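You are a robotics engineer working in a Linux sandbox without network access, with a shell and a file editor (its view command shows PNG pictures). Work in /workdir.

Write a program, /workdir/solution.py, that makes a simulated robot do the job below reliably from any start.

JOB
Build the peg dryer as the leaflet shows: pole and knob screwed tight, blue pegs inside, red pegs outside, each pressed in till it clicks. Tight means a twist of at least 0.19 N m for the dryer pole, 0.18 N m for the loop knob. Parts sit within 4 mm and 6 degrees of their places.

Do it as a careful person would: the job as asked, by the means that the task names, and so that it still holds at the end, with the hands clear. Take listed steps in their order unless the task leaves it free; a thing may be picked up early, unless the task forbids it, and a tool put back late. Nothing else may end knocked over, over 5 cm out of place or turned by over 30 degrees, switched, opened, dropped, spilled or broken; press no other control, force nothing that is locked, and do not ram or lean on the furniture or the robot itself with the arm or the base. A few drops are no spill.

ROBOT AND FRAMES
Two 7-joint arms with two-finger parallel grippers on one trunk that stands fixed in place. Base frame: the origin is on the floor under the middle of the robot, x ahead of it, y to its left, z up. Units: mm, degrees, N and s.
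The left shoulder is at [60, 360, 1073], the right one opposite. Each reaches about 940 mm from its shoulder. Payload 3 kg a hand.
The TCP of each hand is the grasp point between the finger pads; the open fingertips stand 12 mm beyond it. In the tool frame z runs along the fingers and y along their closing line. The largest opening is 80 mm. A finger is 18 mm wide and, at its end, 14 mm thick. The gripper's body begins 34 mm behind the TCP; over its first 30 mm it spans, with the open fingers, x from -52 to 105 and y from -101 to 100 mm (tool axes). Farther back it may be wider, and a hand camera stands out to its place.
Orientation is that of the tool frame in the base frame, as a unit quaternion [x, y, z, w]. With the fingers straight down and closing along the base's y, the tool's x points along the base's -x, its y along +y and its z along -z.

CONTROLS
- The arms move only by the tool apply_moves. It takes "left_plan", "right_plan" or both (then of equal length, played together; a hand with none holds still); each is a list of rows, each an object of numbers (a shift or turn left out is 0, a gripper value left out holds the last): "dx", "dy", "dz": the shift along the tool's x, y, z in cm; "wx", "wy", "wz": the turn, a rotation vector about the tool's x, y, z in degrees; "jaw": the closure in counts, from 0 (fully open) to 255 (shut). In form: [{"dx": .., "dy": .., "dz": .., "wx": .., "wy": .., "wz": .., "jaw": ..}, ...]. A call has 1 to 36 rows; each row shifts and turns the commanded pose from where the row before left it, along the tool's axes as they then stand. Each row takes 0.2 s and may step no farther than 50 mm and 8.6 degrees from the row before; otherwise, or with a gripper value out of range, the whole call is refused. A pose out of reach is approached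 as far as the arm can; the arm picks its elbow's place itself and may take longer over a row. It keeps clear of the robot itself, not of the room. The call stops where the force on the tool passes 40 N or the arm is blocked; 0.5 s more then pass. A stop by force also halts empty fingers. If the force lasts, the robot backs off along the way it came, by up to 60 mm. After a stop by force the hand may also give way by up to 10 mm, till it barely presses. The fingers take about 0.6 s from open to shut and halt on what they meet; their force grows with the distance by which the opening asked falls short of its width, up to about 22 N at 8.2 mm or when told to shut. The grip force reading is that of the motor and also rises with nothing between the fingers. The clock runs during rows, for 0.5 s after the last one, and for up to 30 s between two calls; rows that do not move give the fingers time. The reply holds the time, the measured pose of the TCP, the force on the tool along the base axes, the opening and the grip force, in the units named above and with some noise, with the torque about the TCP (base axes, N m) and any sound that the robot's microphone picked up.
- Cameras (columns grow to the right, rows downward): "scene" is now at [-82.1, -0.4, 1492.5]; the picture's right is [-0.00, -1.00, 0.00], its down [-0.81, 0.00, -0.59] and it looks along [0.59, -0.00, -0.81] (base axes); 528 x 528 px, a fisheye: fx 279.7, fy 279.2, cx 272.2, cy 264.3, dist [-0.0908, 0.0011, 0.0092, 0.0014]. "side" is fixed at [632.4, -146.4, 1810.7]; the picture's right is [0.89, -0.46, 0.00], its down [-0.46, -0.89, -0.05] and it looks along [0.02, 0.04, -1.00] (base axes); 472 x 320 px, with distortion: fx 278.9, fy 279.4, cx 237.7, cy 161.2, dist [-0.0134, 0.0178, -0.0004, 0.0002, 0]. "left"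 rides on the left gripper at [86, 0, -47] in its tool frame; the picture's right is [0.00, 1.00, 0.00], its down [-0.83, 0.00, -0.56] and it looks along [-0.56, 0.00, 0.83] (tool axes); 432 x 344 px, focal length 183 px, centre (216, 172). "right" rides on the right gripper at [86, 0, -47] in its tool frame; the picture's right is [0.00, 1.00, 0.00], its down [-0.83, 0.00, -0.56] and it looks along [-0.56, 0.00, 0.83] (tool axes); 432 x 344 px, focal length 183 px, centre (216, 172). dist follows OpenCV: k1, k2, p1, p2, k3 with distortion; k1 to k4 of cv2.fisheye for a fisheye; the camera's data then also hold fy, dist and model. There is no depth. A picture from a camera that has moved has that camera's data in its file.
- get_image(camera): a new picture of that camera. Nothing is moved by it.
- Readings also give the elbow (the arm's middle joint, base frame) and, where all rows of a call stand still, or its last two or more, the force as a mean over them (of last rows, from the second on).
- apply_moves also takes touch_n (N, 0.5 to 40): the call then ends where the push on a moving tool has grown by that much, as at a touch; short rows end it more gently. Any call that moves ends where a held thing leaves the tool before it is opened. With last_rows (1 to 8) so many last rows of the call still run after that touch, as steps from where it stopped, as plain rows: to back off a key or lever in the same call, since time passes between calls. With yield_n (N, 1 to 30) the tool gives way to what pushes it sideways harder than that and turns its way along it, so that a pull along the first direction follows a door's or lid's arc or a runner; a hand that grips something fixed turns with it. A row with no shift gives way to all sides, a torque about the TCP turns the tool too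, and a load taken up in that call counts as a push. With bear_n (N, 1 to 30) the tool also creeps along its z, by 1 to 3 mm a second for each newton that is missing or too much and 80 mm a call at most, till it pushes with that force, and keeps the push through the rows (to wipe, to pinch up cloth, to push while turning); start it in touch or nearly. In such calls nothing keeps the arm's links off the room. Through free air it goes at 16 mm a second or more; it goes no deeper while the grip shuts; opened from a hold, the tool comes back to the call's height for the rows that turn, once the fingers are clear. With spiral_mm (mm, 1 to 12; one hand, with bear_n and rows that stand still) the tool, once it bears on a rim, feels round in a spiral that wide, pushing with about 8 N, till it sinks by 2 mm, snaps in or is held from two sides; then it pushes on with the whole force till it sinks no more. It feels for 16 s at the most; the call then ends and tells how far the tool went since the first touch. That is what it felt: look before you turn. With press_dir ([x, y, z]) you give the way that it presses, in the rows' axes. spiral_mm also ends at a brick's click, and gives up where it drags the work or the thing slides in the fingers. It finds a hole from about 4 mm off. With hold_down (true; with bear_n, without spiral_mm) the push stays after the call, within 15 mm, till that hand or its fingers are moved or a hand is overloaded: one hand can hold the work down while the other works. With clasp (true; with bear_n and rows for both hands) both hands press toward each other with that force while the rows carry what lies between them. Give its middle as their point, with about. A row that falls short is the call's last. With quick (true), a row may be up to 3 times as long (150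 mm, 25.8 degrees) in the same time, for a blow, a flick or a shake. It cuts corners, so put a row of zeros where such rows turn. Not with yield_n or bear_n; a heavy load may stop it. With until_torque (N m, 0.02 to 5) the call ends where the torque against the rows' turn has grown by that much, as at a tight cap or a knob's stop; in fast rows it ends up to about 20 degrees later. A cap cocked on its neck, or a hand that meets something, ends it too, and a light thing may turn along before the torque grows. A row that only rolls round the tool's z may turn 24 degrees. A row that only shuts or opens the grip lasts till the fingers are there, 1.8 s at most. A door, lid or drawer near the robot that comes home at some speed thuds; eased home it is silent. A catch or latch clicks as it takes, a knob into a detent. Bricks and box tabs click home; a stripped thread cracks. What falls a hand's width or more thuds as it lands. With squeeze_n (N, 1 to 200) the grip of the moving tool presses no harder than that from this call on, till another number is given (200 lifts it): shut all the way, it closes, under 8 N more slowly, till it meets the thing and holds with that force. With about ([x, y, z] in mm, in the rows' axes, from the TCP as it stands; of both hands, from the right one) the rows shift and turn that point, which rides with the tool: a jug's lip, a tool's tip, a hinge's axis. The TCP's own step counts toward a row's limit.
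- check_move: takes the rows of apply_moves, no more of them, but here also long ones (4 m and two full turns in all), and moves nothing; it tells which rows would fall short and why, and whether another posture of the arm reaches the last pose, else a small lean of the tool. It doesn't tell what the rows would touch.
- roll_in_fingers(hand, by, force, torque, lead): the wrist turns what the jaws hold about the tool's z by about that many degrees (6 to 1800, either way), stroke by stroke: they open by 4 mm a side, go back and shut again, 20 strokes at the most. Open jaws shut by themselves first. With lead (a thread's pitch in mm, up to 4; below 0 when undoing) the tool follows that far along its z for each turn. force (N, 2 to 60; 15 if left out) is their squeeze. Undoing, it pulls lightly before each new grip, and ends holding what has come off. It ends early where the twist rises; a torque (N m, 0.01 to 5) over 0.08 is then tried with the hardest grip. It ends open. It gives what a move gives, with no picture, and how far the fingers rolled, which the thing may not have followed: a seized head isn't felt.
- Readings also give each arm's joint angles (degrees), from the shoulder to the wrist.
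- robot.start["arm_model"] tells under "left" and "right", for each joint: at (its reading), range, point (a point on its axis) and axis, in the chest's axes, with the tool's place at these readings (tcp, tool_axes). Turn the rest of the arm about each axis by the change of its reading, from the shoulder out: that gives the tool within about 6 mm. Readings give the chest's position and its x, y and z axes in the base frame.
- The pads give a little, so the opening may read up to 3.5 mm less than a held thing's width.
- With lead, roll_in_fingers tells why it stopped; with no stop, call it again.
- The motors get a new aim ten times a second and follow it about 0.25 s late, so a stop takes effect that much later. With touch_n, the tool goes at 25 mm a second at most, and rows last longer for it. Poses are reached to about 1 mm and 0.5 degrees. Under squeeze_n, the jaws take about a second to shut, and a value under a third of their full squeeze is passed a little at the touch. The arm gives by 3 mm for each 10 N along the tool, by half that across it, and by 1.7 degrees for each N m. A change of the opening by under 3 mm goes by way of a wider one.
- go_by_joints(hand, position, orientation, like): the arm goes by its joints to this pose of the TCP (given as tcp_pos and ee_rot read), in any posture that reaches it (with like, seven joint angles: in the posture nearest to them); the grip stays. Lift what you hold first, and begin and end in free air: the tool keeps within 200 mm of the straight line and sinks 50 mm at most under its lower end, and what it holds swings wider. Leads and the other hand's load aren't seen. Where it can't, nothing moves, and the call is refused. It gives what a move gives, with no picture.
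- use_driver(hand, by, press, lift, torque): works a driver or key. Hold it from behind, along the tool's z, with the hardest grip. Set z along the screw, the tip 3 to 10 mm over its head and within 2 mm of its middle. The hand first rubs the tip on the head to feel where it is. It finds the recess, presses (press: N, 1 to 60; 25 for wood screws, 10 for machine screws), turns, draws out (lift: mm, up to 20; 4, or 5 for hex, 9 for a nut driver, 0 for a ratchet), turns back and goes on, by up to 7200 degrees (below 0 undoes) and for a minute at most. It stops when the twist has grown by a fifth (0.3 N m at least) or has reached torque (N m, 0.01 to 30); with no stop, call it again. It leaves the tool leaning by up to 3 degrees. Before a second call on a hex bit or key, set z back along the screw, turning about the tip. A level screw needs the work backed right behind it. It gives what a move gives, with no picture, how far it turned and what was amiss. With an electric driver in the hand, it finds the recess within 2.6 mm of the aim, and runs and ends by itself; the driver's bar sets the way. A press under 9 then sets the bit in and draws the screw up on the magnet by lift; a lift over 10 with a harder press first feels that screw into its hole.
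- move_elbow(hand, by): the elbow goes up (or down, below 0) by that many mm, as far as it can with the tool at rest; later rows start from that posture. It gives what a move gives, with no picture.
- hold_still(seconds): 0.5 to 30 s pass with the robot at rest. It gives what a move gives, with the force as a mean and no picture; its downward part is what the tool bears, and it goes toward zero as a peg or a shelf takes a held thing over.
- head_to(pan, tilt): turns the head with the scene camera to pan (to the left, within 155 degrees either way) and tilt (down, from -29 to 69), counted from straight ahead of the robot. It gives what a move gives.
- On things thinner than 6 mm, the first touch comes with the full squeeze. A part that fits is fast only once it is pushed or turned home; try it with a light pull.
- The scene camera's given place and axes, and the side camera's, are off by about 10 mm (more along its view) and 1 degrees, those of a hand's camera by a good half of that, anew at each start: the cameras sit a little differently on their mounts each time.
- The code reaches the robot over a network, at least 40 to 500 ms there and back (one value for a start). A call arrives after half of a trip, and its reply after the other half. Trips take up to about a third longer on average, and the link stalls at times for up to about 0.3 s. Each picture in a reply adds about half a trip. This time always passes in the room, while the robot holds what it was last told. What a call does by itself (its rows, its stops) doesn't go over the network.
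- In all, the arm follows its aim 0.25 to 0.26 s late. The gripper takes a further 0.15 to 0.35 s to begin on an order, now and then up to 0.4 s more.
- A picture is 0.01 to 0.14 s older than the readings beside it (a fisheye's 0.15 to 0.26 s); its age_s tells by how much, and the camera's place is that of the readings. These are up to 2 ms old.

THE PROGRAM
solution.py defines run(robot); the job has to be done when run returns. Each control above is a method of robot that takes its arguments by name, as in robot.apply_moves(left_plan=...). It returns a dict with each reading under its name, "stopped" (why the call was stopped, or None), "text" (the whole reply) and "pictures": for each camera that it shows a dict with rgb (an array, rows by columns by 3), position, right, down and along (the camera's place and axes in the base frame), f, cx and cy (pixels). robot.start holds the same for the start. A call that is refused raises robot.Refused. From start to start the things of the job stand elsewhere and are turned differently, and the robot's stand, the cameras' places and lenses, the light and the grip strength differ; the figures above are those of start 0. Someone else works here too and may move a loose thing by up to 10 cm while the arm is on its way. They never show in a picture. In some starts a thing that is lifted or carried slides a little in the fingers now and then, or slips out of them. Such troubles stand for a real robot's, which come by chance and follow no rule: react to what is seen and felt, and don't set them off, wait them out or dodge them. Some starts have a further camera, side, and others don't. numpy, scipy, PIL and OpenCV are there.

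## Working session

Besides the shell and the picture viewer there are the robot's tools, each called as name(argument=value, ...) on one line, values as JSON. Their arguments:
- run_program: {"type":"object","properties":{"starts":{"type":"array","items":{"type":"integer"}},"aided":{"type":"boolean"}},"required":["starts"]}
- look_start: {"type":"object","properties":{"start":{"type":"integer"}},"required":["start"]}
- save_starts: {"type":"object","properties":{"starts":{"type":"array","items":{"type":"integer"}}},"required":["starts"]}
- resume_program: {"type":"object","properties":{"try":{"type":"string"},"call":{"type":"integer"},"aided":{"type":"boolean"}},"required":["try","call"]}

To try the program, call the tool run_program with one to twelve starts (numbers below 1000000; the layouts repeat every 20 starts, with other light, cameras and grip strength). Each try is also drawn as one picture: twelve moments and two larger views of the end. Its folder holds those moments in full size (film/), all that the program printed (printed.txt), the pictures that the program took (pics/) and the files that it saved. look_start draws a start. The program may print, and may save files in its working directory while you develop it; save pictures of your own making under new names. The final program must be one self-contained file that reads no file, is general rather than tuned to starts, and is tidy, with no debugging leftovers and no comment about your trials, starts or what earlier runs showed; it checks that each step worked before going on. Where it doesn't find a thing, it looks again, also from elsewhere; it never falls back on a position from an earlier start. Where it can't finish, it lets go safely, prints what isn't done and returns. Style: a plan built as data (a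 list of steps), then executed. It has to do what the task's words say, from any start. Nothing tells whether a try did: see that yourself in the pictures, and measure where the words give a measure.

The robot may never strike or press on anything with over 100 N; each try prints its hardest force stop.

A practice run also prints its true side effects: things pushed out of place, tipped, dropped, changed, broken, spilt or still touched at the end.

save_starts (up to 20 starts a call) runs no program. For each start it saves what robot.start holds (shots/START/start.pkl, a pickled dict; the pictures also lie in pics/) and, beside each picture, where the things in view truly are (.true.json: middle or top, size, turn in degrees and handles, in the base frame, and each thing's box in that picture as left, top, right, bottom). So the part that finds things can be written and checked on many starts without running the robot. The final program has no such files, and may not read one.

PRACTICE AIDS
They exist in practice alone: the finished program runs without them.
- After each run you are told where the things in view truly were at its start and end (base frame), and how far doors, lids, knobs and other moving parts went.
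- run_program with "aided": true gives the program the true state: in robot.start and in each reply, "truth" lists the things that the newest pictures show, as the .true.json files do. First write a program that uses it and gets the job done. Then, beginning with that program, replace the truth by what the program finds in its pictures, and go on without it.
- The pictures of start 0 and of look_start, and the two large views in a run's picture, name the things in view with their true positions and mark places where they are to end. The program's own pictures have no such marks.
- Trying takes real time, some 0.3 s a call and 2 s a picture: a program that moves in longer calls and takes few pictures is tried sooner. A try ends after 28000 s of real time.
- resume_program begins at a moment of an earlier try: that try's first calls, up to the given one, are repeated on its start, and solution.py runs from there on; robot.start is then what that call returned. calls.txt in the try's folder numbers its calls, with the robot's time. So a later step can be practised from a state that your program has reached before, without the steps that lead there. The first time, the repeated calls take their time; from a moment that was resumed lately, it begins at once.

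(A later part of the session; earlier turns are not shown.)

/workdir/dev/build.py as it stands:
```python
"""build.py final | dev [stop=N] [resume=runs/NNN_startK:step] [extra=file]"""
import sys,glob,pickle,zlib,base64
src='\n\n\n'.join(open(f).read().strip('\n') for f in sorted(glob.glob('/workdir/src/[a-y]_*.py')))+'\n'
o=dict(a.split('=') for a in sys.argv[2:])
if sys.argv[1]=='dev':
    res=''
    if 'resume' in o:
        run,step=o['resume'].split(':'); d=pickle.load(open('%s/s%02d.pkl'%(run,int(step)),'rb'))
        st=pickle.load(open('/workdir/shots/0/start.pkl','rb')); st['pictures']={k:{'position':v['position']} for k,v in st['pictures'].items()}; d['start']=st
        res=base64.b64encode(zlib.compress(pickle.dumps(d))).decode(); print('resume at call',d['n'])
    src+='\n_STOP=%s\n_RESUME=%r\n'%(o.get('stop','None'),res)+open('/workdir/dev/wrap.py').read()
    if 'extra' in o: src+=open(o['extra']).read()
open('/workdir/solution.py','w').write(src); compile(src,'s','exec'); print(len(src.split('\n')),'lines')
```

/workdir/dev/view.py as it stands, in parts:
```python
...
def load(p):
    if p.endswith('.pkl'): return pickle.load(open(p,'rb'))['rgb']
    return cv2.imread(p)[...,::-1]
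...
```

```bash
cd /workdir && cat src/f_job.py
```

```text
# ----------------------------------------------------------------------------------------
# The job

STANDOFF = 60
HOVER = 25
STROKE = 285

# The torques at which three strokes in turn have to end for a part to count as tight, in N m.
TORQUES = (0.28, 0.25, 0.25)

# Sideways tries, along and across the camera's direction, where a part catches on the way in.
NUDGES = [(0, 0), (0.9, 0), (-0.9, 0), (0, 0.8), (0, -0.8), (1.8, 0), (-1.8, 0), (1, 1.2), (-1, -1.2), (1, -1.2),
          (-1, 1.2), (2.7, 0), (-2.7, 0), (0, 1.8), (0, -1.8)]

# Where a held part may be let go: what that costs, the part's pose, entry and play as for a seat, how far the
# hand may lean there, and, if it is not a seat, the pose in which the part then settles.
Place = namedtuple("Place", "cost pose entry play lean settled", defaults=[None])

# A grip on the dryer's axis: the TCP's height on the part, the width there, the hand's lean and the turn to be made.
Grip = namedtuple("Grip", "height width lean sweep", defaults=[0, 0])
HANDLES = {"knob": Grip(18, 30), "pole": Grip(197, 7.4), "foot": Grip(36, 9.6)}


class Job(Bench):

    # Choosing grasps and places

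    def room_for_foot(self, spots):
        """How near the foot's middle would be to other things at each spot.  What lies on the foot goes along."""
        things = [body for body in self.loose + self.fixtures if body.kind != "foot" and not self.on_foot(body)]
        points = np.vstack([body.points[:, :2] for body in things])
        return np.array([norm(points - spot, axis=1).min() for spot in spots])

    def choose_spot(self):
        """A free place for the foot where both arms reach all round the dryer."""
        spots = WORK_SPOT + grid(np.arange(0, 60, 5), steps(80, 5))[:, :2]
        crowding = np.maximum(0, 96 - self.room_for_foot(spots))
        self.spot = spots[np.argmin(norm(spots - WORK_SPOT, axis=1) + 10 * crowding)]

    def spot_away_from(self, part):
        """A place for the dryer, far from the part, to which a hand can carry it in a straight line."""
        start = self.built["foot"].middle[:2]
        needed = np.minimum([79] * 9 + [86], self.room_for_foot([start]) + np.arange(10) - 3)
        spots = [spot for spot in WORK_SPOT + grid(np.arange(-20, 160, 20), steps(180, 20))[:, :2]
                 if min(norm(spot - hand.shoulder[:2]) for hand in self.hands.values()) < 770
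                 and norm(spot - self.spot) > 30 and all(self.room_for_foot(np.linspace(start, spot, 10)) > needed)]
        if not spots:
            raise Trouble("the %s can't be gripped where it lies" % part.kind)
        return max(spots, key=lambda spot: min(280, norm(spot - part.middle[:2])) - norm(spot - start) / 4)

    def seat_places(self, seat, hand, hold):
        """The turns that the part may have in its seat.  A screw should leave the wrist room for its first turn."""
        kind, pose = KINDS[seat.kind], self.seat_pose(seat)
        poses = [pose @ spin for spin in spins(kind.period)]
        costs = [(WRIST_TURN - hand.twist(pose @ inv(hold))) / 5 if seat.pitch else 0 for pose in poses]
        return [Place(cost, pose, seat.entry, seat.play, kind.lean) for cost, pose in zip(costs, poses)]

    def free_spots(self, part):
        """Roomy spots for either hand, with their costs: where the parts were laid out, or beside the board there."""
        corners = np.array([home.middle[:2] for home in self.homes])
        (near, right), (far, left) = corners.min(0), corners.max(0)
        across = [*np.arange(right, left + 25, 35), right - 135, left + 135]
        spots = grid(np.arange(near + 10, far, 35), across, [self.table])[:, :3]
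        points = np.vstack([body.points[::3, :2] for body in self.bodies if body is not part])
        rooms = np.array([min(norm(points - xy, axis=1).min(), norm(xy - self.spot) - 110) for xy in spots[:, :2]])
        costs = 1 + np.maximum(0, 70 - rooms) / 2 + 1000 * (rooms < 25)
        found = []
        for hand in self.hands.values():
            reach = np.abs(norm(spots[:, :2] - hand.shoulder[:2], axis=1) - 640) / 8
            found += sorted(zip(costs + reach, spots), key=lambda option: option[0])[:10]
        return found

    def clutters_at_home(self, without=None):
        """The clutter for each hand as it will be with the dryer on its spot."""
        way = shift(*(self.spot - self.built["foot"].middle[:2])) if self.astray() else np.eye(4)
        bodies = [body for body in self.loose + self.fixtures if body is not without]
        bodies += [body.copy(way @ body.pose) for body in self.built.values()]
        return [Clutter(hand, bodies, self.table) for hand in self.hands.values()]

    def resting_places(self, part, hold, stage, spots):
        """Where the part may be laid down in a rest of that stage, or without a stage, just as it is held.
        It is brought to 10 mm above these, since the fingers may reach lower than it does."""
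        kind, places = KINDS[part.kind], []
        if stage == 0 and part.kind != "pole" and kind.stand:
            entry = RACK_HEIGHT - kind.stand - 10 if "peg" in part.kind else 10
            places = [Place(0, shift(z=10) @ home.pose @ spin, entry, 15, MOST_LEAN, home.pose)
                      for home in self.vacant_homes(part.kind, part) for spin in spins(kind.period)]
        as_held = grounded(part.kind, down(0) @ hold)
        for slant, released, settled in [(0, as_held, as_held)] if stage is None else attitudes(part.kind, hold, stage):
            for cost, spot in spots:
                places += [Place(cost + slant, shift(z=10) @ frame @ released, 5, 25, MOST_LEAN, frame @ settled)
                           for frame in (shift(*spot) @ spin for spin in spins(30))]
        return places

    def taking(self, clutter, part, grasp):
        tool = part.pose @ grasp.approach
        cost = clutter.cost([tool @ shift(z=-back) for back in (0, STANDOFF / 2, STANDOFF)], grasp.opening)
        cost += sum(100 for snag in self.snags if separation(tool, snag) < 50)
        if cost < np.inf and not np.allclose(grasp.pose, grasp.approach):
            return cost if part.copy(shift(z=3) @ tool @ inv(grasp.pose)).clearance(clutter.bodies) > 0 else np.inf
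        return cost

    def best_place(self, clutter, part, grasp, places, yaw, onward=None, margin=1.5):
        """The cost of the best of the places for a part held in that grasp, and that place.
        With onward, a clutter for each hand, one of them must be able to take the part up again from there."""
        def extra(place):
            tool = place.pose @ grasp.pose
            laid = place.settled is not None and part.copy(place.settled)
            if laid and place.cost and laid.clearance(clutter.bodies) < 8:
                return np.inf
            tools = [tool, shift(z=place.entry + HOVER) @ tool, tool @ shift(z=-STANDOFF)]
            cost = clutter.cost(tools, opening_for(grasp.width), margin)
            if onward and cost < np.inf:
                options = [(30 * (other.hand is not self.user), (other, laid, again))
                           for other in onward for again in grasps(laid, True)]
                cost += cheapest(options, lambda option: self.taking(*option), 10)[0]
            return cost

        options = [(place.cost + abs(clutter.hand.yaw(place.pose @ grasp.pose) - yaw) / 25, place)
                   for place in places if lean_of(place.pose @ grasp.pose) < place.lean]
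        return cheapest(options, extra, 20 if onward else 0)

    def best_grasp(self, hand, part, places, onward=None):
        """The best grasp with which that hand can take the part to one of the places, which depend on the hold."""
        clutter = self.clutter(hand, part)

        def extra(grasp):
            cost, yaw = self.taking(clutter, part, grasp), hand.yaw(part.pose @ grasp.approach)
            if cost < np.inf:
                cost += self.best_place(clutter, part, grasp, places(inv(grasp.pose)), yaw, onward)[0]
            return cost

        options = [(grasp.cost + abs(hand.yaw(part.pose @ grasp.approach) - hand.yaw(hand.aim)) / 25, grasp)
                   for grasp in grasps(part)]
        return cheapest(options, extra, 40 if onward else 0)[1]

    def plan(self, parts, seat):
        """A hand, a part and a grasp that take the part to the seat, or else to where it lies better; or None."""
        for hand, part in itertools.product(self.both_hands(), parts):
            grasp = self.best_grasp(hand, part, lambda hold: self.seat_places(seat, hand, hold))
            if grasp:
                return hand, part, grasp
        for part in parts:
            spots, onward = self.free_spots(part), self.clutters_at_home(part)
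            stages = range(KINDS[part.kind].rests[rest_of(part)[0]].stage + 1)
            for stage, hand in itertools.product(stages, self.both_hands()):
                grasp = self.best_grasp(hand, part, lambda hold: self.resting_places(part, hold, stage, spots), onward)
                if grasp:
                    return hand, part, grasp
        return None

    def place_for_load(self, places, onward=None):
        hand = self.hand
        held = hand.grasp._replace(pose=inv(hand.hold))
        return self.best_place(self.clutter(), hand.load, held, places, hand.yaw(hand.aim), onward, -1.5)[1]

    # Handling the parts

    def reach_in(self, goal, what):
        """Moves the open fingers round a part, feeling for anything in the way."""
        hand = self.hand
        if hand.path().to(goal @ shift(z=-5), pace=5).to(goal, pace=2.5).rest(1).run(touch_n=5):
            if norm(place_of(hand.pose) - place_of(goal)) > 4:
                self.snags.append(goal)
                raise Trouble("the fingers met something on the way to the " + what)
            hand.path().back(1, 1).rest(1).run()

    def lift_for(self, part):
        """How far the part must rise to be free of its holder or seat."""
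        others = [body for body in self.bodies if body is not part]
        rises = (rise for rise in range(10, 91, 10) if part.copy(shift(z=rise) @ part.pose).clearance(others, 8) > 6)
        return next(rises, 10)

    def pick(self, part, grasp):
        hand = self.hand
        for reach in (15, 6):
            self.travel(part.pose @ grasp.approach @ shift(z=-STANDOFF), grasp.opening)
            if self.locate(part, hand.look(), reach) < 3:
                break
        self.reach_in(part.pose @ grasp.approach, part.kind)
        self.locate(part, hand.look(), 6)
        off = inv(hand.pose) @ part.pose @ grasp.approach
        if norm(place_of(off)[:2]) > 2.5:
            hand.path().to(hand.aim @ shift(*place_of(off)[:2]), pace=3).rest(1).run(touch_n=5)
            off = inv(hand.pose) @ part.pose @ grasp.approach
        start, lift = hand.aim, self.lift_for(part)
        self.loose.remove(part)
        hand.load, hand.grasp = part, grasp
        hand.hold = hand.gripped = shift(off[0, 3], 0, off[2, 3]) @ turn(y=rotvec(off)[1]) @ inv(grasp.pose)
        hand.path().jaw(0).up(6, 3).up(lift - 6, 12).run()
        if not hand.holds(grasp.width):
            hand.load = None
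            hand.path().to(start, pace=5).run(touch_n=4)
            raise Trouble("the fingers missed the %s" % part.kind)

    def let_go(self, width):
        self.hand.load = None
        self.hand.path().jaw(opening_for(width)).back(STANDOFF, 15).rest(2).run()

    def lower(self, place):
        """Lowers the held part into the place by touch, trying a little aside where it catches."""
        hand, height = self.hand, place.entry + 2
        tool = place.pose @ inv(hand.hold)
        ahead = turn(z=hand.yaw(tool))[:3, :2]
        for nudge in NUDGES:
            goal = shift(*(ahead @ nudge)) @ tool
            path = hand.path().to(shift(z=height + 2) @ goal, pace=5).rest(1)
            if not path.to(shift(z=-place.play - 10) @ goal, pace=3).run(touch_n=5):
                raise Trouble("the %s met nothing at its place" % hand.load.kind)
            height = hand.pose[2, 3] - tool[2, 3]
            if height < place.play:
                return
            if height > place.entry + 8:
                break
        raise Trouble("the %s does not go into its place" % hand.load.kind)

    def set_down(self):
        """Lays the held part down where it can best be taken up again."""
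        hand, part = self.hand, self.hand.load
        spots, onward = self.free_spots(part), self.clutters_at_home()
        for stage, again in [(0, onward), (1, onward), (2, onward), (0, None), (None, None)]:
            place = self.place_for_load(self.resting_places(part, hand.hold, stage, spots), again)
            if place:
                break
        else:
            raise Trouble("there is no place to lay the %s down" % part.kind)
        self.travel(shift(z=place.entry + HOVER) @ place.pose @ inv(hand.hold))
        self.check_load(hand.look())
        self.lower(place)
        self.let_go(hand.grasp.width)
        _, found = self.inspect(part.kind, part.copy(place.settled).middle)
        if found:
            self.loose.append(found)

    def sits_in(self, part, seat):
        """Whether a loose part has already got into the seat; a peg may still stand proud."""
        off = inv(self.seat_pose(seat)) @ part.pose
        return (norm(off[:2, 3]) < 4 and -4 < off[2, 3] < seat.play + 13 * ("peg" in seat.kind) and tilt_of(off) < 10
                and (seat.kind != "arm" or abs(yaw_of(off)) < 10))

    def fetch(self, seat):
        """Gets a part into the fingers of a hand, held so that it can go into the seat.  Strays are taken first.
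        One that lies badly is laid down better, and the dryer is carried aside if it is in the way.
        Returns False if a part turns out to be in the seat already."""
        for _ in range(8):
            if self.hand.load:
                if self.place_for_load(self.seat_places(seat, self.hand, self.hand.hold)):
                    return True
                self.set_down()
                self.centre_dryer()
            if self.missing(seat.kind):
                self.take_stock(seat.kind)
            if not seat.onto:
                self.choose_spot()
            parts = sorted((part for part in self.loose if part.kind == seat.kind),
                           key=lambda part: norm(place_of(part.pose) - place_of(self.seat_pose(seat))))
            if parts and self.sits_in(parts[0], seat):
                self.loose.remove(parts[0])
                self.built[seat.name] = parts[0]
                return False
            strays = [part for part in parts if all(norm(part.middle - home.middle) > 20 for home in self.homes)]
            plan = self.plan(strays, seat) or self.plan(parts, seat)
            if plan:
                self.take_over(plan[0])
                self.pick(plan[1], plan[2])
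            elif parts and self.built and not self.astray():
                self.carry_dryer(self.spot_away_from(parts[0]))
            else:
                raise Trouble("no %s is to be seen where it can be gripped" % seat.kind)
        raise Trouble("the %s can't be gripped so that it goes in" % seat.kind)

    def bring(self, seat):
        """Carries the held part to just above its seat, looking at both.  Returns the place to lower it into."""
        hand = self.hand
        for looks in range(5):
            place = self.place_for_load(self.seat_places(seat, hand, hand.hold))
            if not place:
                raise Trouble("there is no way to bring the %s to its place" % seat.name)
            above = shift(z=seat.entry + HOVER) @ place.pose @ inv(hand.hold)
            off = inv(hand.aim) @ above
            if looks and norm(place_of(off)) < 3 and norm(rotvec(off)) < 3:
                return place
            self.travel(above)
            view = hand.look()
            if not self.check_load(view):
                raise Trouble("the %s is not properly in the fingers" % seat.kind)
            if seat.onto:
                self.track_dryer([view])
        raise Trouble("the %s does not keep still" % seat.kind)

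    def click(self, name):
        for force in (12, 14):
            if not self.hand.heard_click():
                self.hand.path().up(-9, 1).run(touch_n=force)
        if self.hand.heard_click():
            self.fast.add(name)

    def press_home(self, seat):
        """Presses on the head of a peg that has not been heard to click."""
        hand, peg = self.hand, self.built[seat.name]
        clutter, head = self.clutter(without=peg), self.seat_pose(seat) @ shift(z=peg.shape.height + 12)
        options = [(pitch + abs(hand.twist(head @ spin @ down(0))) / 25, head @ spin @ down(0, pitch))
                   for spin in spins(0) for pitch in (0, 15)]
        tool = cheapest(options, lambda tool: clutter.cost([tool, shift(z=40) @ tool], 0))[1]
        if tool is None:
            raise Trouble("there is no way to press on the " + seat.name)
        self.travel(shift(z=40) @ tool, 0)
        hand.path().to(shift(z=-4) @ tool, pace=3).run(touch_n=4)
        self.click(seat.name)
        peg.pose = self.seat_pose(seat)
        hand.path().up(STANDOFF, 15).jaw(40).run()

    def start_thread(self, seat):
        """Gives the held part a first turn about its own axis, and tries with a light pull whether it holds."""
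        hand = self.hand
        hand.path().swing(hand.load.middle, min(265, hand.twist(hand.aim) + 145), 7.5, seat.pitch).run()
        rest = hand.aim
        if not hand.path().up(5, 0.8).run(touch_n=3):
            raise Trouble("the thread of the %s did not take" % seat.name)
        hand.path().to(rest, pace=2).run()

    def check_seated(self, seat, play):
        """Looks whether the part sits as deep as it should, and if it doesn't seem so, again from all sides.
        A part that does not is counted as astray."""
        for stations in (None, ALL_ROUND):
            views = self.look_round(self.built[seat.name].middle, stations) if stations else [self.hand.look()]
            if views:
                self.track_dryer(views)
                if seat.name in self.fast or self.height_in(seat, views) < play:
                    return
        del self.built[seat.name]
        raise Trouble("the %s does not sit in its place" % seat.name)

    def install(self, name):
        seat = SEATS[name]
        if name not in self.built and self.fetch(seat):
            hand, part = self.hand, self.hand.load
            self.lower(self.bring(seat))
            if "peg" in seat.kind:
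                self.click(name)
            if seat.pitch:
                self.start_thread(seat)
            pose = self.seat_pose(seat)
            part.pose = pose @ shift(z=max(0, part.pose[2, 3] - pose[2, 3]) if seat.pitch else 0)
            self.built[name] = part
            self.let_go(hand.grasp.width)
        if "peg" in seat.kind and name not in self.fast:
            self.press_home(seat)
        self.check_seated(seat, seat.play + 2 if seat.pitch else 3)

    # Turning the screwed parts

    def axis(self, name):
        return shift(*self.built.get("pole", self.built["foot"]).middle[:2], self.built[name].pose[2, 3])

    def close_in(self, name, grip):
        """Brings the open fingers round the dryer's axis, placed so that the hand can make the grip's turn.
        Returns the tool's pose relative to the part's axis."""
        hand, clutter, axis = self.hand, self.clutter(), self.axis(name)

        def extra(tool):
            turned = [axis @ turn(z=-angle) @ tool for angle in np.linspace(0, grip.sweep, grip.sweep // 15 + 1)]
            if any(abs(hand.twist(a) - hand.twist(b)) > 90 for a, b in zip(turned, turned[1:])):
                return np.inf
            backs = [turned[end] @ shift(z=-STANDOFF) for end in (0, -1)]
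            return clutter.cost(turned + backs, opening_for(grip.width), 0)

        tools = [spin @ shift(z=grip.height) @ down(0, grip.lean) for spin in spins(5)]
        options = [(abs(hand.twist(axis @ tool) + 60 * hand.sign - grip.sweep / 2) / 20, tool) for tool in tools]
        tool = cheapest(options, extra)[1]
        if tool is None:
            raise Trouble("there is no way to get a grip on the " + name)
        self.travel(axis @ tool @ shift(z=-STANDOFF), opening_for(grip.width))
        self.track_dryer([hand.look()])
        self.reach_in(self.axis(name) @ tool, name)
        return tool

    def clasp(self, name, grip, tool, press):
        """Centres the open fingers on the part, shuts them and presses down by that many mm."""
        hand = self.hand
        self.track_dryer([hand.look()])
        hand.path().to(self.axis(name) @ tool, pace=3).jaw(0).up(-press, 1).run()
        if not hand.holds(grip.width):
            raise Trouble("the fingers missed the " + name)

    def screw_down(self, name, grip):
        """Turns a part whose thread has taken, stroke by stroke, until it resists."""
        hand, seat, part = self.hand, SEATS[name], self.built[name]
        tool, feed = self.close_in(name, grip), seat.pitch * STROKE / 360
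        for _ in range(int(seat.play / feed) + 2):
            self.clasp(name, grip, tool, 0.5)
            resists = hand.path().roll(STROKE, seat.pitch).run(until_torque=0.08)
            height = part.pose[2, 3] - self.seat_pose(seat)[2, 3]
            part.pose = shift(z=-min(feed, height)) @ part.pose
            if resists and height < 2 + feed:
                break
            turned = hand.twist(self.axis(name) @ tool) - hand.twist(hand.aim)
            hand.path().jaw(opening_for(grip.width)).roll(-turned).to(self.axis(name) @ tool).run()
        self.let_go(grip.width)
        part.pose = self.seat_pose(seat)
        views = [hand.look()]
        self.track_dryer(views)
        height = self.height_in(seat, views)
        if 3.5 < height < np.inf:
            part.pose = shift(z=height) @ part.pose
            raise Trouble("the %s still stands proud" % name)

    def tighten(self, name, grip):
        """Turns a part slowly until the torque has ended three strokes, each with a new grip."""
        hand, tool, stops = self.hand, self.close_in(name, grip), 0
        for _ in range(14):
            self.clasp(name, grip, tool, 1.5)
            axis, yaw = place_of(self.axis(name)), hand.yaw(hand.aim)
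            stops += hand.path().swing(axis, grip.sweep, 2.5).run(until_torque=TORQUES[stops])
            if stops == len(TORQUES):
                self.fast.add(name)
                return self.let_go(grip.width)
            hand.path().jaw(opening_for(grip.width)).swing(axis, hand.yaw(hand.aim) - yaw, 7).up(1.5, 2).run()
        raise Trouble("the %s does not get tight" % name)

    # After a trouble

    def back_off(self):
        """Up and away from whatever the hand was at.  A part that does not come along is left where it is."""
        hand = self.hand
        if hand.load:
            start = hand.aim
            if hand.slack(shift(z=20) @ start) < 0 or not hand.path().up(self.lift_for(hand.load), 3).run(touch_n=14):
                return
            hand.load = None
            hand.path().to(start, pace=2).run()
        path = hand.path().jaw(min(80, hand.width + 14))
        path.back(40 if hand.slack(hand.aim @ shift(z=-40)) > 0 else 0, 5).run(touch_n=8)

    def carry_dryer(self, spot):
        """Carries what is built to the spot, just clear of the table, with the hand that reaches best."""
        foot = self.built["foot"]
        ends = np.array([spot, foot.middle[:2]])
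        self.take_over(min(self.hands.values(), key=lambda hand: norm(ends - hand.shoulder[:2], axis=1).max()))
        self.study()
        hand, name = self.hand, next(name for name in HANDLES if name in self.built)
        self.clasp(name, HANDLES[name], self.close_in(name, HANDLES[name]), 0)
        start, way = place_of(hand.pose), spot - foot.middle[:2]
        hand.path().up(9, 2).rest(2).run()
        hand.path().to(shift(*way) @ hand.aim, pace=5).run(touch_n=6)
        hand.path().up(-12, 1.5).run(touch_n=8)
        self.shift_dryer(place_of(hand.pose) - start)
        self.let_go(HANDLES[name].width)
        self.study()

    def astray(self):
        return "foot" in self.built and norm(self.built["foot"].middle[:2] - self.spot) > 25

    def centre_dryer(self):
        if self.astray():
            if self.room_for_foot([self.spot])[0] < 79:
                self.choose_spot()
            self.carry_dryer(self.spot)

    def recover(self, afresh):
        """Gets ready to try a step again.  With afresh, a held part is laid down, to be gripped anew."""
        self.mishap = np.r_[place_of(self.hand.pose)[:2], self.table + 10]
        self.back_off()
        if self.hand.load and (afresh or self.astray() or self.hand is not self.user):
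            self.set_down()
        if self.built and not self.astray():
            self.take_over(self.user)
            self.study()

    def empty_hand(self):
        if self.hand.load:
            self.set_down()


# ----------------------------------------------------------------------------------------
# The plan

Step = namedtuple("Step", "title hand action details", defaults=[{}])
PLAN = [
    Step("move the hands aside", "left", Job.clear_the_view),
    Step("find the parts on the left", "left", Job.survey,
         dict(kinds=("hub", "disc", "arm", "knob"), marks=("hub", "disc"))),
    Step("find the parts on the right", "right", Job.survey,
         dict(kinds=("foot", "dish", "blue peg", "red peg", "pole"), marks=("blue peg", "red peg"))),
    Step("look for parts that are still missing", "right", Job.find_the_rest),
    Step("stand the foot within reach", "right", Job.install, dict(name="foot")),
    Step("lay the dish on the foot", "right", Job.install, dict(name="dish")),
    Step("start the pole on its thread", "right", Job.install, dict(name="pole")),
    Step("screw the pole down", "right", Job.screw_down, dict(name="pole", grip=Grip(170, 12, 0, STROKE))),
    Step("tighten the pole", "right", Job.tighten, dict(name="pole", grip=Grip(138, 36, 60, 45))),
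    Step("measure the pole", "left", Job.study),
    Step("put the hub on", "left", Job.install, dict(name="hub")),
    *[Step("put %s in" % name, "left", Job.install, dict(name=name)) for name in ARMS],
    Step("lay the disc on", "left", Job.install, dict(name="disc")),
    Step("start the knob on its thread", "left", Job.install, dict(name="knob")),
    Step("screw the knob down", "left", Job.screw_down, dict(name="knob", grip=Grip(17, 30, 0, STROKE))),
    Step("tighten the knob", "left", Job.tighten, dict(name="knob", grip=Grip(16, 30, 0, 85))),
    Step("measure the arms", "right", Job.study),
    *[Step("press in the " + name, "right", Job.install, dict(name=name)) for name in SEATS if "peg" in name],
    Step("take the hands away", "right", Job.park),
]
ATTEMPTS = 10


def attempt(job, robot, step):
    """Does a step, trying again after a trouble.  Returns whether it got done."""
    job.user = job.hands[step.hand]
    for count in range(ATTEMPTS):
        try:
            if count:
                job.recover(afresh=count % 2 == 0)
            job.centre_dryer()
            job.take_over(job.user)
            step.action(job, **step.details)
            return True
        except (Trouble, robot.Refused) as trouble:
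            print("%s: %s" % (step.title, trouble))
    return False


def run(robot):
    job = Job(robot)
    for index, step in enumerate(PLAN):
        if not attempt(job, robot, step):
            for action in (job.back_off, job.empty_hand, job.park):
                with contextlib.suppress(Trouble, robot.Refused):
                    action()
            print("Not done:", "; ".join(left.title for left in PLAN[index:]))
            return
        print("done:", step.title)
```

```bash
cd /workdir && cat dev/wrap.py && cat src/d_parts.py && python3 -c "
import pickle
d=pickle.load(open('runs/026_start31/s15.pkl','rb')); print(d.keys(), d['n'], d['step'], type(d['state']))
d=pickle.load(open('runs/026_start31/v0214.pkl','rb')); print(d.keys())
"; sed -n 205,220p runs/026_start31/calls.txt | cut -c1-200
```

```text
# ======================= development wrapper (not part of the final program) =======================
import pickle as _pk, time as _tm, traceback as _tb, base64 as _b64, zlib as _zl
np.set_printoptions(precision=2, suppress=True, linewidth=220)
_S = dict(n=0, t=0.0, job=None, views=[], cpu=_tm.process_time(), truth=None)
def _show(T): return np.r_[place_of(T), rotvec(T)]
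def _dump(b): return (b.kind, b.pose.copy(), None)
def _state(job):
    return dict(table=job.table, tables=dict(job.tables), loose=[_dump(b) for b in job.loose], homes=[_dump(b) for b in job.homes], spot=job.spot,
                built={k: _dump(b) for k, b in job.built.items()}, tight=set(job.fast), side=job.hand.side if job.hand else None,
                hands={s: dict(mount=h.mount.copy(), offset=h.offset.copy(), aim=h.aim.copy(), pose=h.pose.copy(), width=h.width, hold=h.hold, gripped=h.gripped,
                               grasp=tuple(h.grasp) if h.grasp else None, load=_dump(h.load) if h.load else None) for s, h in job.hands.items()})
def _body(d): return Body(d[0], d[1])
def _restore(job, st):
    job.table, job.tables, job.fast, job.spot = st['table'], dict(st['tables']), set(st['tight']), st.get('spot', WORK_SPOT)
    job.loose = [_body(d) for d in st.get('homes', [])]; job.place_fixtures()
    job.loose = [_body(d) for d in st['loose']]; job.built = {k: _body(d) for k, d in st['built'].items()}
    for s, h in job.hands.items():
        d = st['hands'][s]
        for k in ('mount', 'offset', 'aim', 'pose', 'width', 'hold', 'gripped'): setattr(h, k, d[k])
        h.load = _body(d['load']) if d['load'] else None
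        g = d.get('grasp') or (0, np.eye(4), h.width + 1); h.grasp = Grasp(*g) if len(g) == 5 else Grasp(g[0], g[1], g[1], g[2], opening_for(g[2]))
    job.hand = job.user = job.hands[st['side']] if st['side'] else None
def _flush():
    for rec in _S['views']:
        rec['after'] = _state(_S['job']); _pk.dump(rec, open('v%04d.pkl' % rec['n'], 'wb'))
    _S['views'] = []
def _swivel(r, side):
    h = _S['job'].hands[side]; T = shift(*r[side + '_tcp_pos']); T[:3, :3] = Rotation.from_quat(r[side + '_ee_rot']).as_matrix()
    a = h.wrist(T) - h.shoulder; a /= norm(a); e = np.array(r[side + '_elbow']) - h.shoulder; e -= a * (e @ a)
    return np.degrees(np.arcsin(e @ np.cross([0, 0, 1], a) / norm(e) / norm(a[:2])))
class _Robot:
    def __init__(s, r): s._r = r; s.start = r.start; s.Refused = r.Refused
    def __getattr__(s, name):
        def call(**k):
            _flush(); _S['n'] += 1
            r = getattr(s._r, name)(**k)
            _S['t'] = r.get('time', _S['t'])
            if name == 'get_image' and k['camera'] in ('left', 'right'):
                pic = dict(r['pictures'][k['camera']]); pic['rgb'] = cv2.imencode('.png', np.asarray(pic['rgb']))[1].tobytes()
                _S['views'].append(dict(n=_S['n'], side=k['camera'], pic=pic, truth=r.get('truth'), before=_state(_S['job']))); _S['truth'] = r.get('truth')
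                print('  #%d look %s' % (_S['n'], k['camera']))
            elif name in ('apply_moves', 'move_elbow'):
                side = k.get('hand') or ('left' if 'left_plan' in k else 'right')
                ex = [l[:160] for l in r['text'].split('\n') if not l.startswith(('time', 'left_', 'right_', 'chest', 'head pan', 'left joints', 'right joints', 'stops so far')) and 'as much as was asked' not in l and l.strip()]
                T = np.eye(4); T[:3, :3] = Rotation.from_quat(r[side + '_ee_rot']).as_matrix(); T = T @ turn(y=180)
                print('  #%d t%.0f %s%s%s' % (_S['n'], _S['t'], side[0].upper(), len(k[side + '_plan']) if side + '_plan' in k else 'ELBOW', ' TOUCH' if r['stopped'] else ''), r[side + '_tcp_pos'], 'yaw %.0f tilt %.1f' % (yaw_of(T), tilt_of(T)),
                      'F', r[side + '_ft_force'], 'T', r[side + '_torque'], 'w', r[side + '_width'], 'q7 %.0f' % r[side + '_joint angles'][6], 'sw %.0f' % _swivel(r, side), ('>> ' + ' | '.join(ex)) if ex else '')
            return r
        return call
_NAMES = {'foot': 'weighted foot', 'dish': 'drip dish', 'pole': 'dryer pole', 'hub': 'square hub', 'arm': 'dryer arm', 'disc': 'lock disc', 'knob': 'loop knob', 'blue peg': 'fork peg', 'red peg': 'fork peg'}
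def _vs(b):
    c = [t for t in _S['truth'] or [] if t['name'] == _NAMES.get(b.kind)]
    if not c: return ''
    t = min(c, key=lambda t: norm(b.middle - t['centre']))
    return '(est-true %s tilt %s)' % (np.round(b.middle - t['centre'], 1), t['tilt'])
def _yaws(): return 'YAWS ' + ' '.join('%s %s' % (t['name'].split()[-1], t.get('turn', t.get('yaw'))) for t in _S['truth'] or [] if t['name'].split()[-1] in ('foot', 'pole', 'knob', 'hub'))
def _after(cls, name, fn):
    old = getattr(cls, name) if cls else globals()[name]
    def new(*a, **k):
        t = _tm.process_time(); _S['scans'] = _S['scans'][-6:]; r = old(*a, **k); fn(r, _tm.process_time() - t, *a, **k); return r
    setattr(cls, name, new) if cls else globals().__setitem__(name, new)
_S['scans'] = []; _S['fits'] = []; _S['support'] = {}
def _fitlog(r, dt, *a, **k): _S['support'] = {b.kind[:4]: round(float(v), 2) for b, v in r.items()}; _S['fits'] = _S['fits'][-1:] + [round(float(list(r.values())[0]), 2)]
def _desc(b): return '%s %s tilt %.0f' % (b.kind, np.round(b.middle), tilt_of(b.pose))
_after(Freedom, 'scan', lambda r, dt, f, *a, **k: _S['scans'].append((round(float(r), 2), f.used.copy())))
_after(None, 'fit', _fitlog)
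_after(None, 'search', lambda r, dt, v, kind, *a, **k: print('    search %s %.1fs' % (kind, dt), ['%.2f@%d,%d,%d' % (s, *b.middle) for s, b in r[:7]]))
_after(None, 'polish', lambda r, dt, v, g, o, level: r[0] > 0.6 and print('    polish %.2f' % r[0], 'level' if level else 'free', _desc(r[1]), _vs(r[1])))
_after(Bench, 'identify', lambda r, dt, j, v, kind, near: print('    identify %.1fs %.2f' % (dt, r[0]), (_desc(r[1]) + ' ' + _vs(r[1])) if r[1] else 'nothing'))
_after(None, 'fit_mount', lambda r, dt, v, bodies, o: print('    mount %.1fs' % dt, _show(v[0].hand.mount), 'rise %.2f' % r[0], 'doubtful', [_desc(b) for b in r[1]], 'offset', v[0].hand.offset, len(v), _S['support'], *['\n       %s %s %s' % (b.kind, _show(b.pose)[[0, 1, 2, 5]], _vs(b)) for b in bodies]))
_after(Bench, 'locate', lambda r, dt, j, p, *a: print('    locate %s moved %.2f scores' % (p.kind, r), _S['scans'][-4][0], _S['scans'][-1][0], 'any', _S['scans'][-2][0], 'supports', _S['fits'], _show(p.pose)[[0, 1, 2, 5]], _vs(p)))
_after(Bench, 'check_load', lambda r, dt, j, v: print('    load', r, 'scores', _S['scans'][-3][0], _S['scans'][-1][0], 'supports', _S['fits'], _S['scans'][-1][1][[0, 2, 4]], 'SLID' if j.hand.gripped is j.hand.hold else '', 'hold-anchor', _show(j.hand.hold @ inv(j.hand.gripped)), _vs(v.load), '%.1fs' % dt))
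_after(Bench, 'track_dryer', lambda r, dt, j, *a, **k: print('    dryer %.1fs table %.2f' % (dt, j.table), _S['support'], ' '.join('%s%s' % (n[0] + n[-1], np.round(np.r_[place_of(b.pose), yaw_of(b.pose), tilt_of(b.pose)], 1)[:2 if n in ('foot', 'dish', 'pole') else 5]) for n, b in j.built.items() if n in ('foot', 'pole', 'hub')), _vs(j.built.get('pole', j.built['foot'])), _yaws()))
_after(Bench, 'height_in', lambda r, dt, j, seat, v: print('    seated', seat.name, r, 'score %.2f' % _S['scans'][-1][0], _S['scans'][-1][1], _vs(j.built[seat.name])))
_after(Job, 'lower', lambda r, dt, j, place: print('    lowered', j.hand.load.kind, 'off', place_of(j.hand.load.pose) - place_of(place.pose)))
_after(Route, 'plain', lambda r, dt, c, m: (dt > 1.5 or not r) and print('    route plain %d %.1fs' % (m, dt), r and len(r)))
_after(Route, 'winding', lambda r, dt, c, m: print('    route winding %.1fs' % dt, r and len(r)))
_after(Job, 'carry_dryer', lambda r, dt, j, spot: print('    carried dryer to', spot, j.built['foot'].middle))
_after(Job, 'plan', lambda r, dt, j, parts, seat: print('    plan %.1fs' % dt, r and '%s %s cost %.0f width %.0f yaw %.0f lean %.0f' % (_desc(r[1]), r[0].side, r[2].cost, r[2].width, r[0].yaw(r[1].pose @ r[2].pose), lean_of(r[1].pose @ r[2].pose))))
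_after(Job, 'place_for_load', lambda r, dt, j, *a: r and r.settled is not None and print('    resting place %.1fs' % dt, _desc(j.hand.load.copy(r.pose)), 'lean %.0f' % lean_of(r.pose @ inv(j.hand.hold))))
_init = Job.__init__
def _newinit(j, robot): _init(j, robot); _S['job'] = j
Job.__init__ = _newinit
_attempt = attempt
def attempt(job, robot, step):
    i = next((i for i, s in enumerate(PLAN) if s is step), -1)
    _pk.dump(dict(state=_state(job), n=_S['n'], step=i), open('s%02d.pkl' % i, 'wb'))
    print('== STEP %d %s (call %d, t %.0f, cpu %.0f)' % (i, step.title, _S['n'], _S['t'], _tm.process_time() - _S['cpu']))
    if i == _STOP: raise SystemExit
    return _attempt(job, robot, step)
_run = run
def run(robot):
    try:
        if _RESUME:
            d = _pk.loads(_zl.decompress(_b64.b64decode(_RESUME))); r = _Robot(robot)
            r.start = d['start']; job = Job(r); _restore(job, d['state']); _S['n'] = d['n']
            for step in PLAN[d['step']:]:
                if not attempt(job, r, step): print('FAILED'); break
        else: _run(_Robot(robot))
    except SystemExit: pass
    except Exception: print(_tb.format_exc())
    _flush(); print('== END t %.0f cpu %.0f' % (_S['t'], _tm.process_time() - _S['cpu']))
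# ----------------------------------------------------------------------------------------
# The parts: how they lie, how they are gripped and where they go

MOST_LEAN = 62

# By how much the fingers may be askew to a part that they will turn straight as they shut.
SKEWS = (0, -25, 25, -50, 50)

# How the fingers take a resting part: its width there, the point of the part over which they close, the height
# of their tips above the part's lowest point, the hand's yaws, skews and sideways lean, and what that grip costs.
Pinch = namedtuple("Pinch", "width point tips yaws skews roll cost", defaults=[(0,), (0,), 0, 0])

# A way in which a part rests on a level surface: how often it must be laid down anew before it can go to its
# seat, how it is turned, its pinches, the hand's pitch for taking it on, and the slants at which it may be let go.
Rest = namedtuple("Rest", "stage turned pinches onward slants", defaults=[(), 0, (0,)])

# How many there are, how high above the table they wait, the turn after which a grip repeats,
# how far the hand may lean at the seat, and the rests.
Kind = namedtuple("Kind", "count stand period lean rests")

UPRIGHT, AXIS, BOTH_WAYS, CROSSWISE = np.eye(4), (0, 0, 0), (0, 180), (90, 270)
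PEG_KIND = Kind(4, 8, 0, 32, [
    Rest(0, UPRIGHT, [Pinch(20, AXIS, 57.5)], slants=()),
    Rest(1, turn(y=85.1), [Pinch(20, (0, 0, 62), 1.5, BOTH_WAYS),
                           Pinch(12.5, (0, 0, 33), 1.5, BOTH_WAYS, SKEWS, cost=30),
                           Pinch(66, (0, 0, 33), 1, CROSSWISE, cost=60)], -45),
    Rest(2, turn(y=180), [Pinch(12, AXIS, 42)], -45, ())])
KINDS = {
    "foot": Kind(1, 0, 0, 32, [Rest(0, UPRIGHT, [Pinch(28, AXIS, 15.5)])]),
    "dish": Kind(1, 0, 0, 32, [Rest(0, UPRIGHT, [Pinch(3.5, (0, 68.2, 0), 4.5, BOTH_WAYS)])]),
    "pole": Kind(1, 8, 0, 12, [
        Rest(0, UPRIGHT, [Pinch(12, AXIS, 157)]),
        Rest(1, turn(y=89.1), [Pinch(12, (0, 0, 166), 2, BOTH_WAYS, SKEWS),
                               *[Pinch(22, (0, 0, z), 4, BOTH_WAYS, SKEWS, cost=40) for z in (35, 85)]], -45)]),
    "hub": Kind(1, 0, 90, 32, [
        Rest(0, UPRIGHT, [Pinch(56, AXIS, 14.5)], slants=(0, 15, 30)),
        Rest(1, turn(y=90), [Pinch(56, (0, 0, 16), 24, BOTH_WAYS),
                             Pinch(22, (0, 0, 11), 36, CROSSWISE, SKEWS, cost=40)], -45)]),
    "arm": Kind(4, 3, 360, 12, [
        Rest(0, UPRIGHT, [Pinch(22, (18, 0, 0), 20), Pinch(22, (18, 0, 0), 20, (180,), cost=25),
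                          *[Pinch(24.5, (50, 0, 0), 15, BOTH_WAYS, roll=roll, cost=40) for roll in (-16, 16)],
                          *[Pinch(22, (x, 0, 0), 20, BOTH_WAYS, SKEWS, cost=60) for x in (18, 78)]], slants=()),
        Rest(0, turn(y=8.7)),
        Rest(1, turn(y=90), [Pinch(22, (22, 0, 30), 79, (180, 0))], 45),
        *[Rest(2, turn(x=side), [Pinch(12, (x, 0, 23), 2, (180, 0), SKEWS) for x in (25, 78)], -45)
          for side in (-90, 90)],
        Rest(2, turn(x=180), [Pinch(22, (x, 0, 23), 1.5, (180, 0), SKEWS) for x in (25, 78)], -45)]),
    "disc": Kind(1, 0, 0, 32, [
        Rest(0, UPRIGHT, [Pinch(54, AXIS, 1.5)], slants=(0, 15, 30)),
        Rest(1, turn(y=90), [Pinch(54, (0, 0, 8), 16, BOTH_WAYS),
                             Pinch(8, (0, 0, 4.5), 38, CROSSWISE, cost=40)], -45)]),
    "knob": Kind(1, 0, 0, 12, [
        Rest(0, UPRIGHT, [Pinch(30, AXIS, 3)], slants=(0, 15, 30)),
        Rest(1, turn(y=90), [Pinch(30, (0, 0, 12), 3, BOTH_WAYS, SKEWS[:3]),
                             Pinch(43, (0, 0, 21.5), 6, CROSSWISE, cost=60)], -45),
        *[Rest(1, turn(y=90) @ turn(z=angle), slants=()) for angle in (45, 90, 135)]]),
    "blue peg": PEG_KIND,
    "red peg": PEG_KIND,
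}

# A way to take a part: what it costs, the tool's pose in the part's frame once the fingers are shut and before,
# and how far apart they are then and before.
Grasp = namedtuple("Grasp", "cost pose approach width opening")


def opening_for(width):
    return min(80, width + (16 if width > 5 else 22))


def grounded(kind, turned):
    """The pose of a part that is turned that way and lies on the plane z = 0, over the origin."""
    points = moved(turned, SHAPES[kind].points)
    middle = (points.min(0) + points.max(0)) / 2
    return shift(-middle[0], -middle[1], 0 if np.allclose(turned, UPRIGHT) else -points[:, 2].min()) @ turned


@functools.lru_cache(None)
def rest_grasps(kind, index, onward):
    """The grasps for one of a kind's rests that keep the hand clear of the part; with onward, just the usual one."""
    rest, found = KINDS[kind].rests[index], []
    part = Body(kind, grounded(kind, rest.turned))
    choices = [(pinch, *choice) for pinch in rest.pinches
               for choice in itertools.product(pinch.yaws, pinch.skews, steps(60 * (not pinch.roll), 15))]
    for pinch, yaw, skew, pitch in [(*choices[0][:3], rest.onward)] if onward else choices:
        x, y, _ = place_of(part.pose @ shift(*pinch.point))
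        height = pinch.tips + 12 * np.cos(np.radians(pitch)) + 9 * abs(np.sin(np.radians(pitch)))
        tool, approach = (shift(x, y, height) @ turn(x=pinch.roll) @ down(yaw + angle, pitch) for angle in (0, skew))
        opening = opening_for((pinch.width + 24 * abs(np.sin(np.radians(skew)))) / np.cos(np.radians(skew)))
        fingers = fingers_at(approach, max(pinch.width + 6, opening - 10))
        if part.clearance([palm_at(tool), palm_at(approach), fingers]) > 1:
            cost = pinch.cost + abs(pitch - rest.onward) * (0.8 if pitch >= rest.onward else 1.2) + 2 * abs(skew)
            found.append(Grasp(cost, inv(part.pose) @ tool, inv(part.pose) @ approach, pinch.width, opening))
    return found


def rest_of(part):
    """Which of its kind's rests the part is nearest to, and the turns about its own axis that match the two."""
    kind, up = KINDS[part.kind], part.pose[2, :3]
    level = turn(z=np.degrees(np.arctan2(up[1], up[0]))) if kind.period == 0 and tilt_of(part.pose) > 1 else UPRIGHT
    matches = [(angle_between(up, (level @ spin)[:3, :3] @ rest.turned[2, :3]), index, level @ spin)
               for index, rest in enumerate(kind.rests) if rest.pinches for spin in spins(kind.period)]
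    least, best, _ = min(matches, key=lambda match: match[0])
    return best, [spin for angle, index, spin in matches if index == best and angle < least + 1]


def grasps(part, onward=False):
    index, turns = rest_of(part)
    return [grasp._replace(pose=spin @ grasp.pose, approach=spin @ grasp.approach)
            for spin in turns for grasp in rest_grasps(part.kind, index, onward)]


def attitudes(kind, hold, stage):
    """How a part that is held so can be laid down in a rest of that stage: the slant, and the part's pose over
    the origin when it is let go and when it has settled."""
    found = []
    for rest in KINDS[kind].rests:
        poses = [rest.turned @ spin for spin in spins(KINDS[kind].period)]
        turned = min(poses, key=lambda pose: lean_of(pose @ inv(hold)))
        for slant in rest.slants if rest.stage == stage else ():
            tool = min((turned @ inv(hold) @ turn(y=angle) for angle in (-slant, slant)), key=lean_of)
            if lean_of(tool) < MOST_LEAN:
                found.append((slant, grounded(kind, tool @ hold), grounded(kind, turned)))
    return found


# A part's place on the dryer: the part it goes on, the pose of the opening in that part's frame, how far the new
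# part's origin ends below that opening, how far above its end it begins to go in, how far above its end it may
# come to rest, and the pitch of its thread.
Seat = namedtuple("Seat", "name kind onto mouth depth entry play pitch", defaults=[0])

ARMS = {"arm 1": 0, "arm 2": 180, "arm 3": 90, "arm 4": 270}
SEATS = {seat.name: seat for seat in [
    Seat("foot", "foot", None, None, 0, 0, 3),
    Seat("dish", "dish", "foot", shift(z=14), 0, 22, 3),
    Seat("pole", "pole", "foot", shift(z=22), 0, 14, 9, pitch=1.5),
    Seat("hub", "hub", "pole", shift(z=182), 42, 57, 3),
    *[Seat(name, "arm", "hub", turn(z=angle) @ shift(18, 0, 22), 17, 17, 4) for name, angle in ARMS.items()],
    Seat("disc", "disc", "pole", shift(z=182), 8, 23, 2.5),
    Seat("knob", "knob", "pole", shift(z=183), 0, 14, 10, pitch=1.25),
    *[Seat("%s on %s" % (kind, name), kind, name, shift(along, 0, 29), 54, 54, 5)
      for kind, along in (("blue peg", 55), ("red peg", 101)) for name in ARMS],
]}


dict_keys(['state', 'n', 'step']) 204 15 <class 'dict'>
dict_keys(['n', 'side', 'pic', 'truth', 'before', 'after'])
205 515.9 s apply_moves
206 516.0 s get_image
207 519.7 s apply_moves
208 519.8 s get_image
209 522.2 s apply_moves
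210 526.5 s apply_moves
211 527.9 s apply_moves
212 530.9 s apply_moves
213 535.4 s apply_moves
214 535.5 s get_image
215 539.2 s apply_moves
216 539.3 s get_image
217 543.3 s apply_moves
218 543.4 s get_image
219 550.9 s apply_moves
220 551.0 s get_image
```

```bash
cd /workdir && python3 -c "
import pickle
d=pickle.load(open('runs/026_start31/v0214.pkl','rb'))
st=d['before']; print(st['hands']['left']['load'], list(st['built']), [b[0] for b in st['loose']], st['side'])
pickle.dump(dict(state=st,n=213,step=15),open('runs/026_start31/s99.pkl','wb'))
" && grep -n '#20[4-9]\|#21[0-6]' runs/026_start31/printed.txt | cut -c1-220; python3 dev/build.py dev resume=runs/026_start31:99 stop=16; cat dev/x_drop.py
```

```text
None ['foot', 'dish', 'pole', 'hub', 'arm 1', 'arm 2', 'arm 3', 'arm 4'] ['knob', 'blue peg', 'blue peg', 'blue peg', 'blue peg', 'red peg', 'red peg', 'red peg', 'red peg'] left
392:  #204 look left
399:  #205 t516 L12 [635.8, 236.6, 821.0] yaw -120 tilt 0.2 F [0.3, 0.0, 0.2] T [-0.01, -0.01, -0.02] w 70.2 q7 -97 sw 11 
400:  #206 look left
402:  #207 t520 L15 [633.9, 238.7, 762.0] yaw -120 tilt 0.0 F [-0.6, -1.6, -0.6] T [0.04, -0.01, 0.01] w 70.2 q7 -95 sw 12 
403:  #208 look left
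405:  #209 t522 L5 [633.2, 237.6, 772.6] yaw -120 tilt 0.0 F [0.1, 0.3, -0.8] T [0.03, 0.05, -0.02] w 53.3 q7 -95 sw 12 
407:  #210 t526 L14 [654.8, 23.6, 988.8] yaw -120 tilt 0.1 F [-0.5, 0.0, 0.3] T [-0.04, -0.01, 0.01] w 65.0 q7 -82 sw 14 >> heard: thud
408:  #211 t528 L1 [654.9, 23.7, 988.8] yaw -120 tilt 0.1 F [-0.1, 0.5, 0.0] T [0.01, 0.03, 0.0] w 0.0 q7 -82 sw 14 
410:  #212 t531 L10 [654.5, 22.7, 1029.6] yaw -120 tilt 0.1 F [0.0, -0.4, -0.3] T [0.01, -0.03, 0.01] w 13.8 q7 -83 sw 14 
411:  #213 t535 L19 [638.4, -36.6, 1027.5] yaw 12 tilt 0.2 F [0.4, -0.1, -0.1] T [0.02, -0.03, 0.0] w 80.0 q7 48 sw 4 
412:  #214 look left
413:  #215 t539 L15 [650.6, 7.1, 1022.3] yaw -78 tilt 9.6 F [0.6, 0.4, 0.2] T [-0.01, -0.02, -0.02] w 80.0 q7 -46 sw 10 
414:  #216 look left
resume at call 213
2123 lines

# ---- injected drops: _DROPS maps a word of the kind to the chance that its first carry ends in a drop
_D = dict(rng=None, at=None, done=set())
_bring = Job.bring
def _newbring(job, seat):
    if _D['rng'] is None: _D['rng'] = np.random.default_rng(int(abs(job.hand.offset.sum()) * 1e6) % 100000)
    if seat.name not in _D['done']:
        _D['done'].add(seat.name)
        if _D['rng'].random() < _DROPS.get(seat.kind.split()[-1], 0): _D['at'] = _D['rng'].random()
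    return _bring(job, seat)
Job.bring = _newbring
_play = Hand.play
def _newplay(hand, rows, poses, **o):
    if _D['at'] is None or not hand.load: return _play(hand, rows, poses, **o)
    k = max(0, int(_D['at'] * (len(rows) - 2)) - 2); _D['at'] = None
    rows, poses = [dict(r) for r in rows[:k + 3]], poses[:k + 4]
    rows[k]['jaw'] = int(255 * (1 - min(80, hand.width + 12) / 80))
    print('!!!! INJECTED DROP', hand.load.kind, 'row', k, 'at', place_of(poses[-2]))
    hand.load = None
    _play(hand, rows, poses)
    hand.path().jaw(0).run()
    raise Trouble('the part slipped out of the fingers')
Hand.play = _newplay
_attempt2 = attempt
def attempt(job, robot, step):
    ok = _attempt2(job, robot, step)
    if not ok and 'peg' in step.title:
        print('!!!! STEP FAILED, going on'); job.hand.load = None
        return True
    return ok
```

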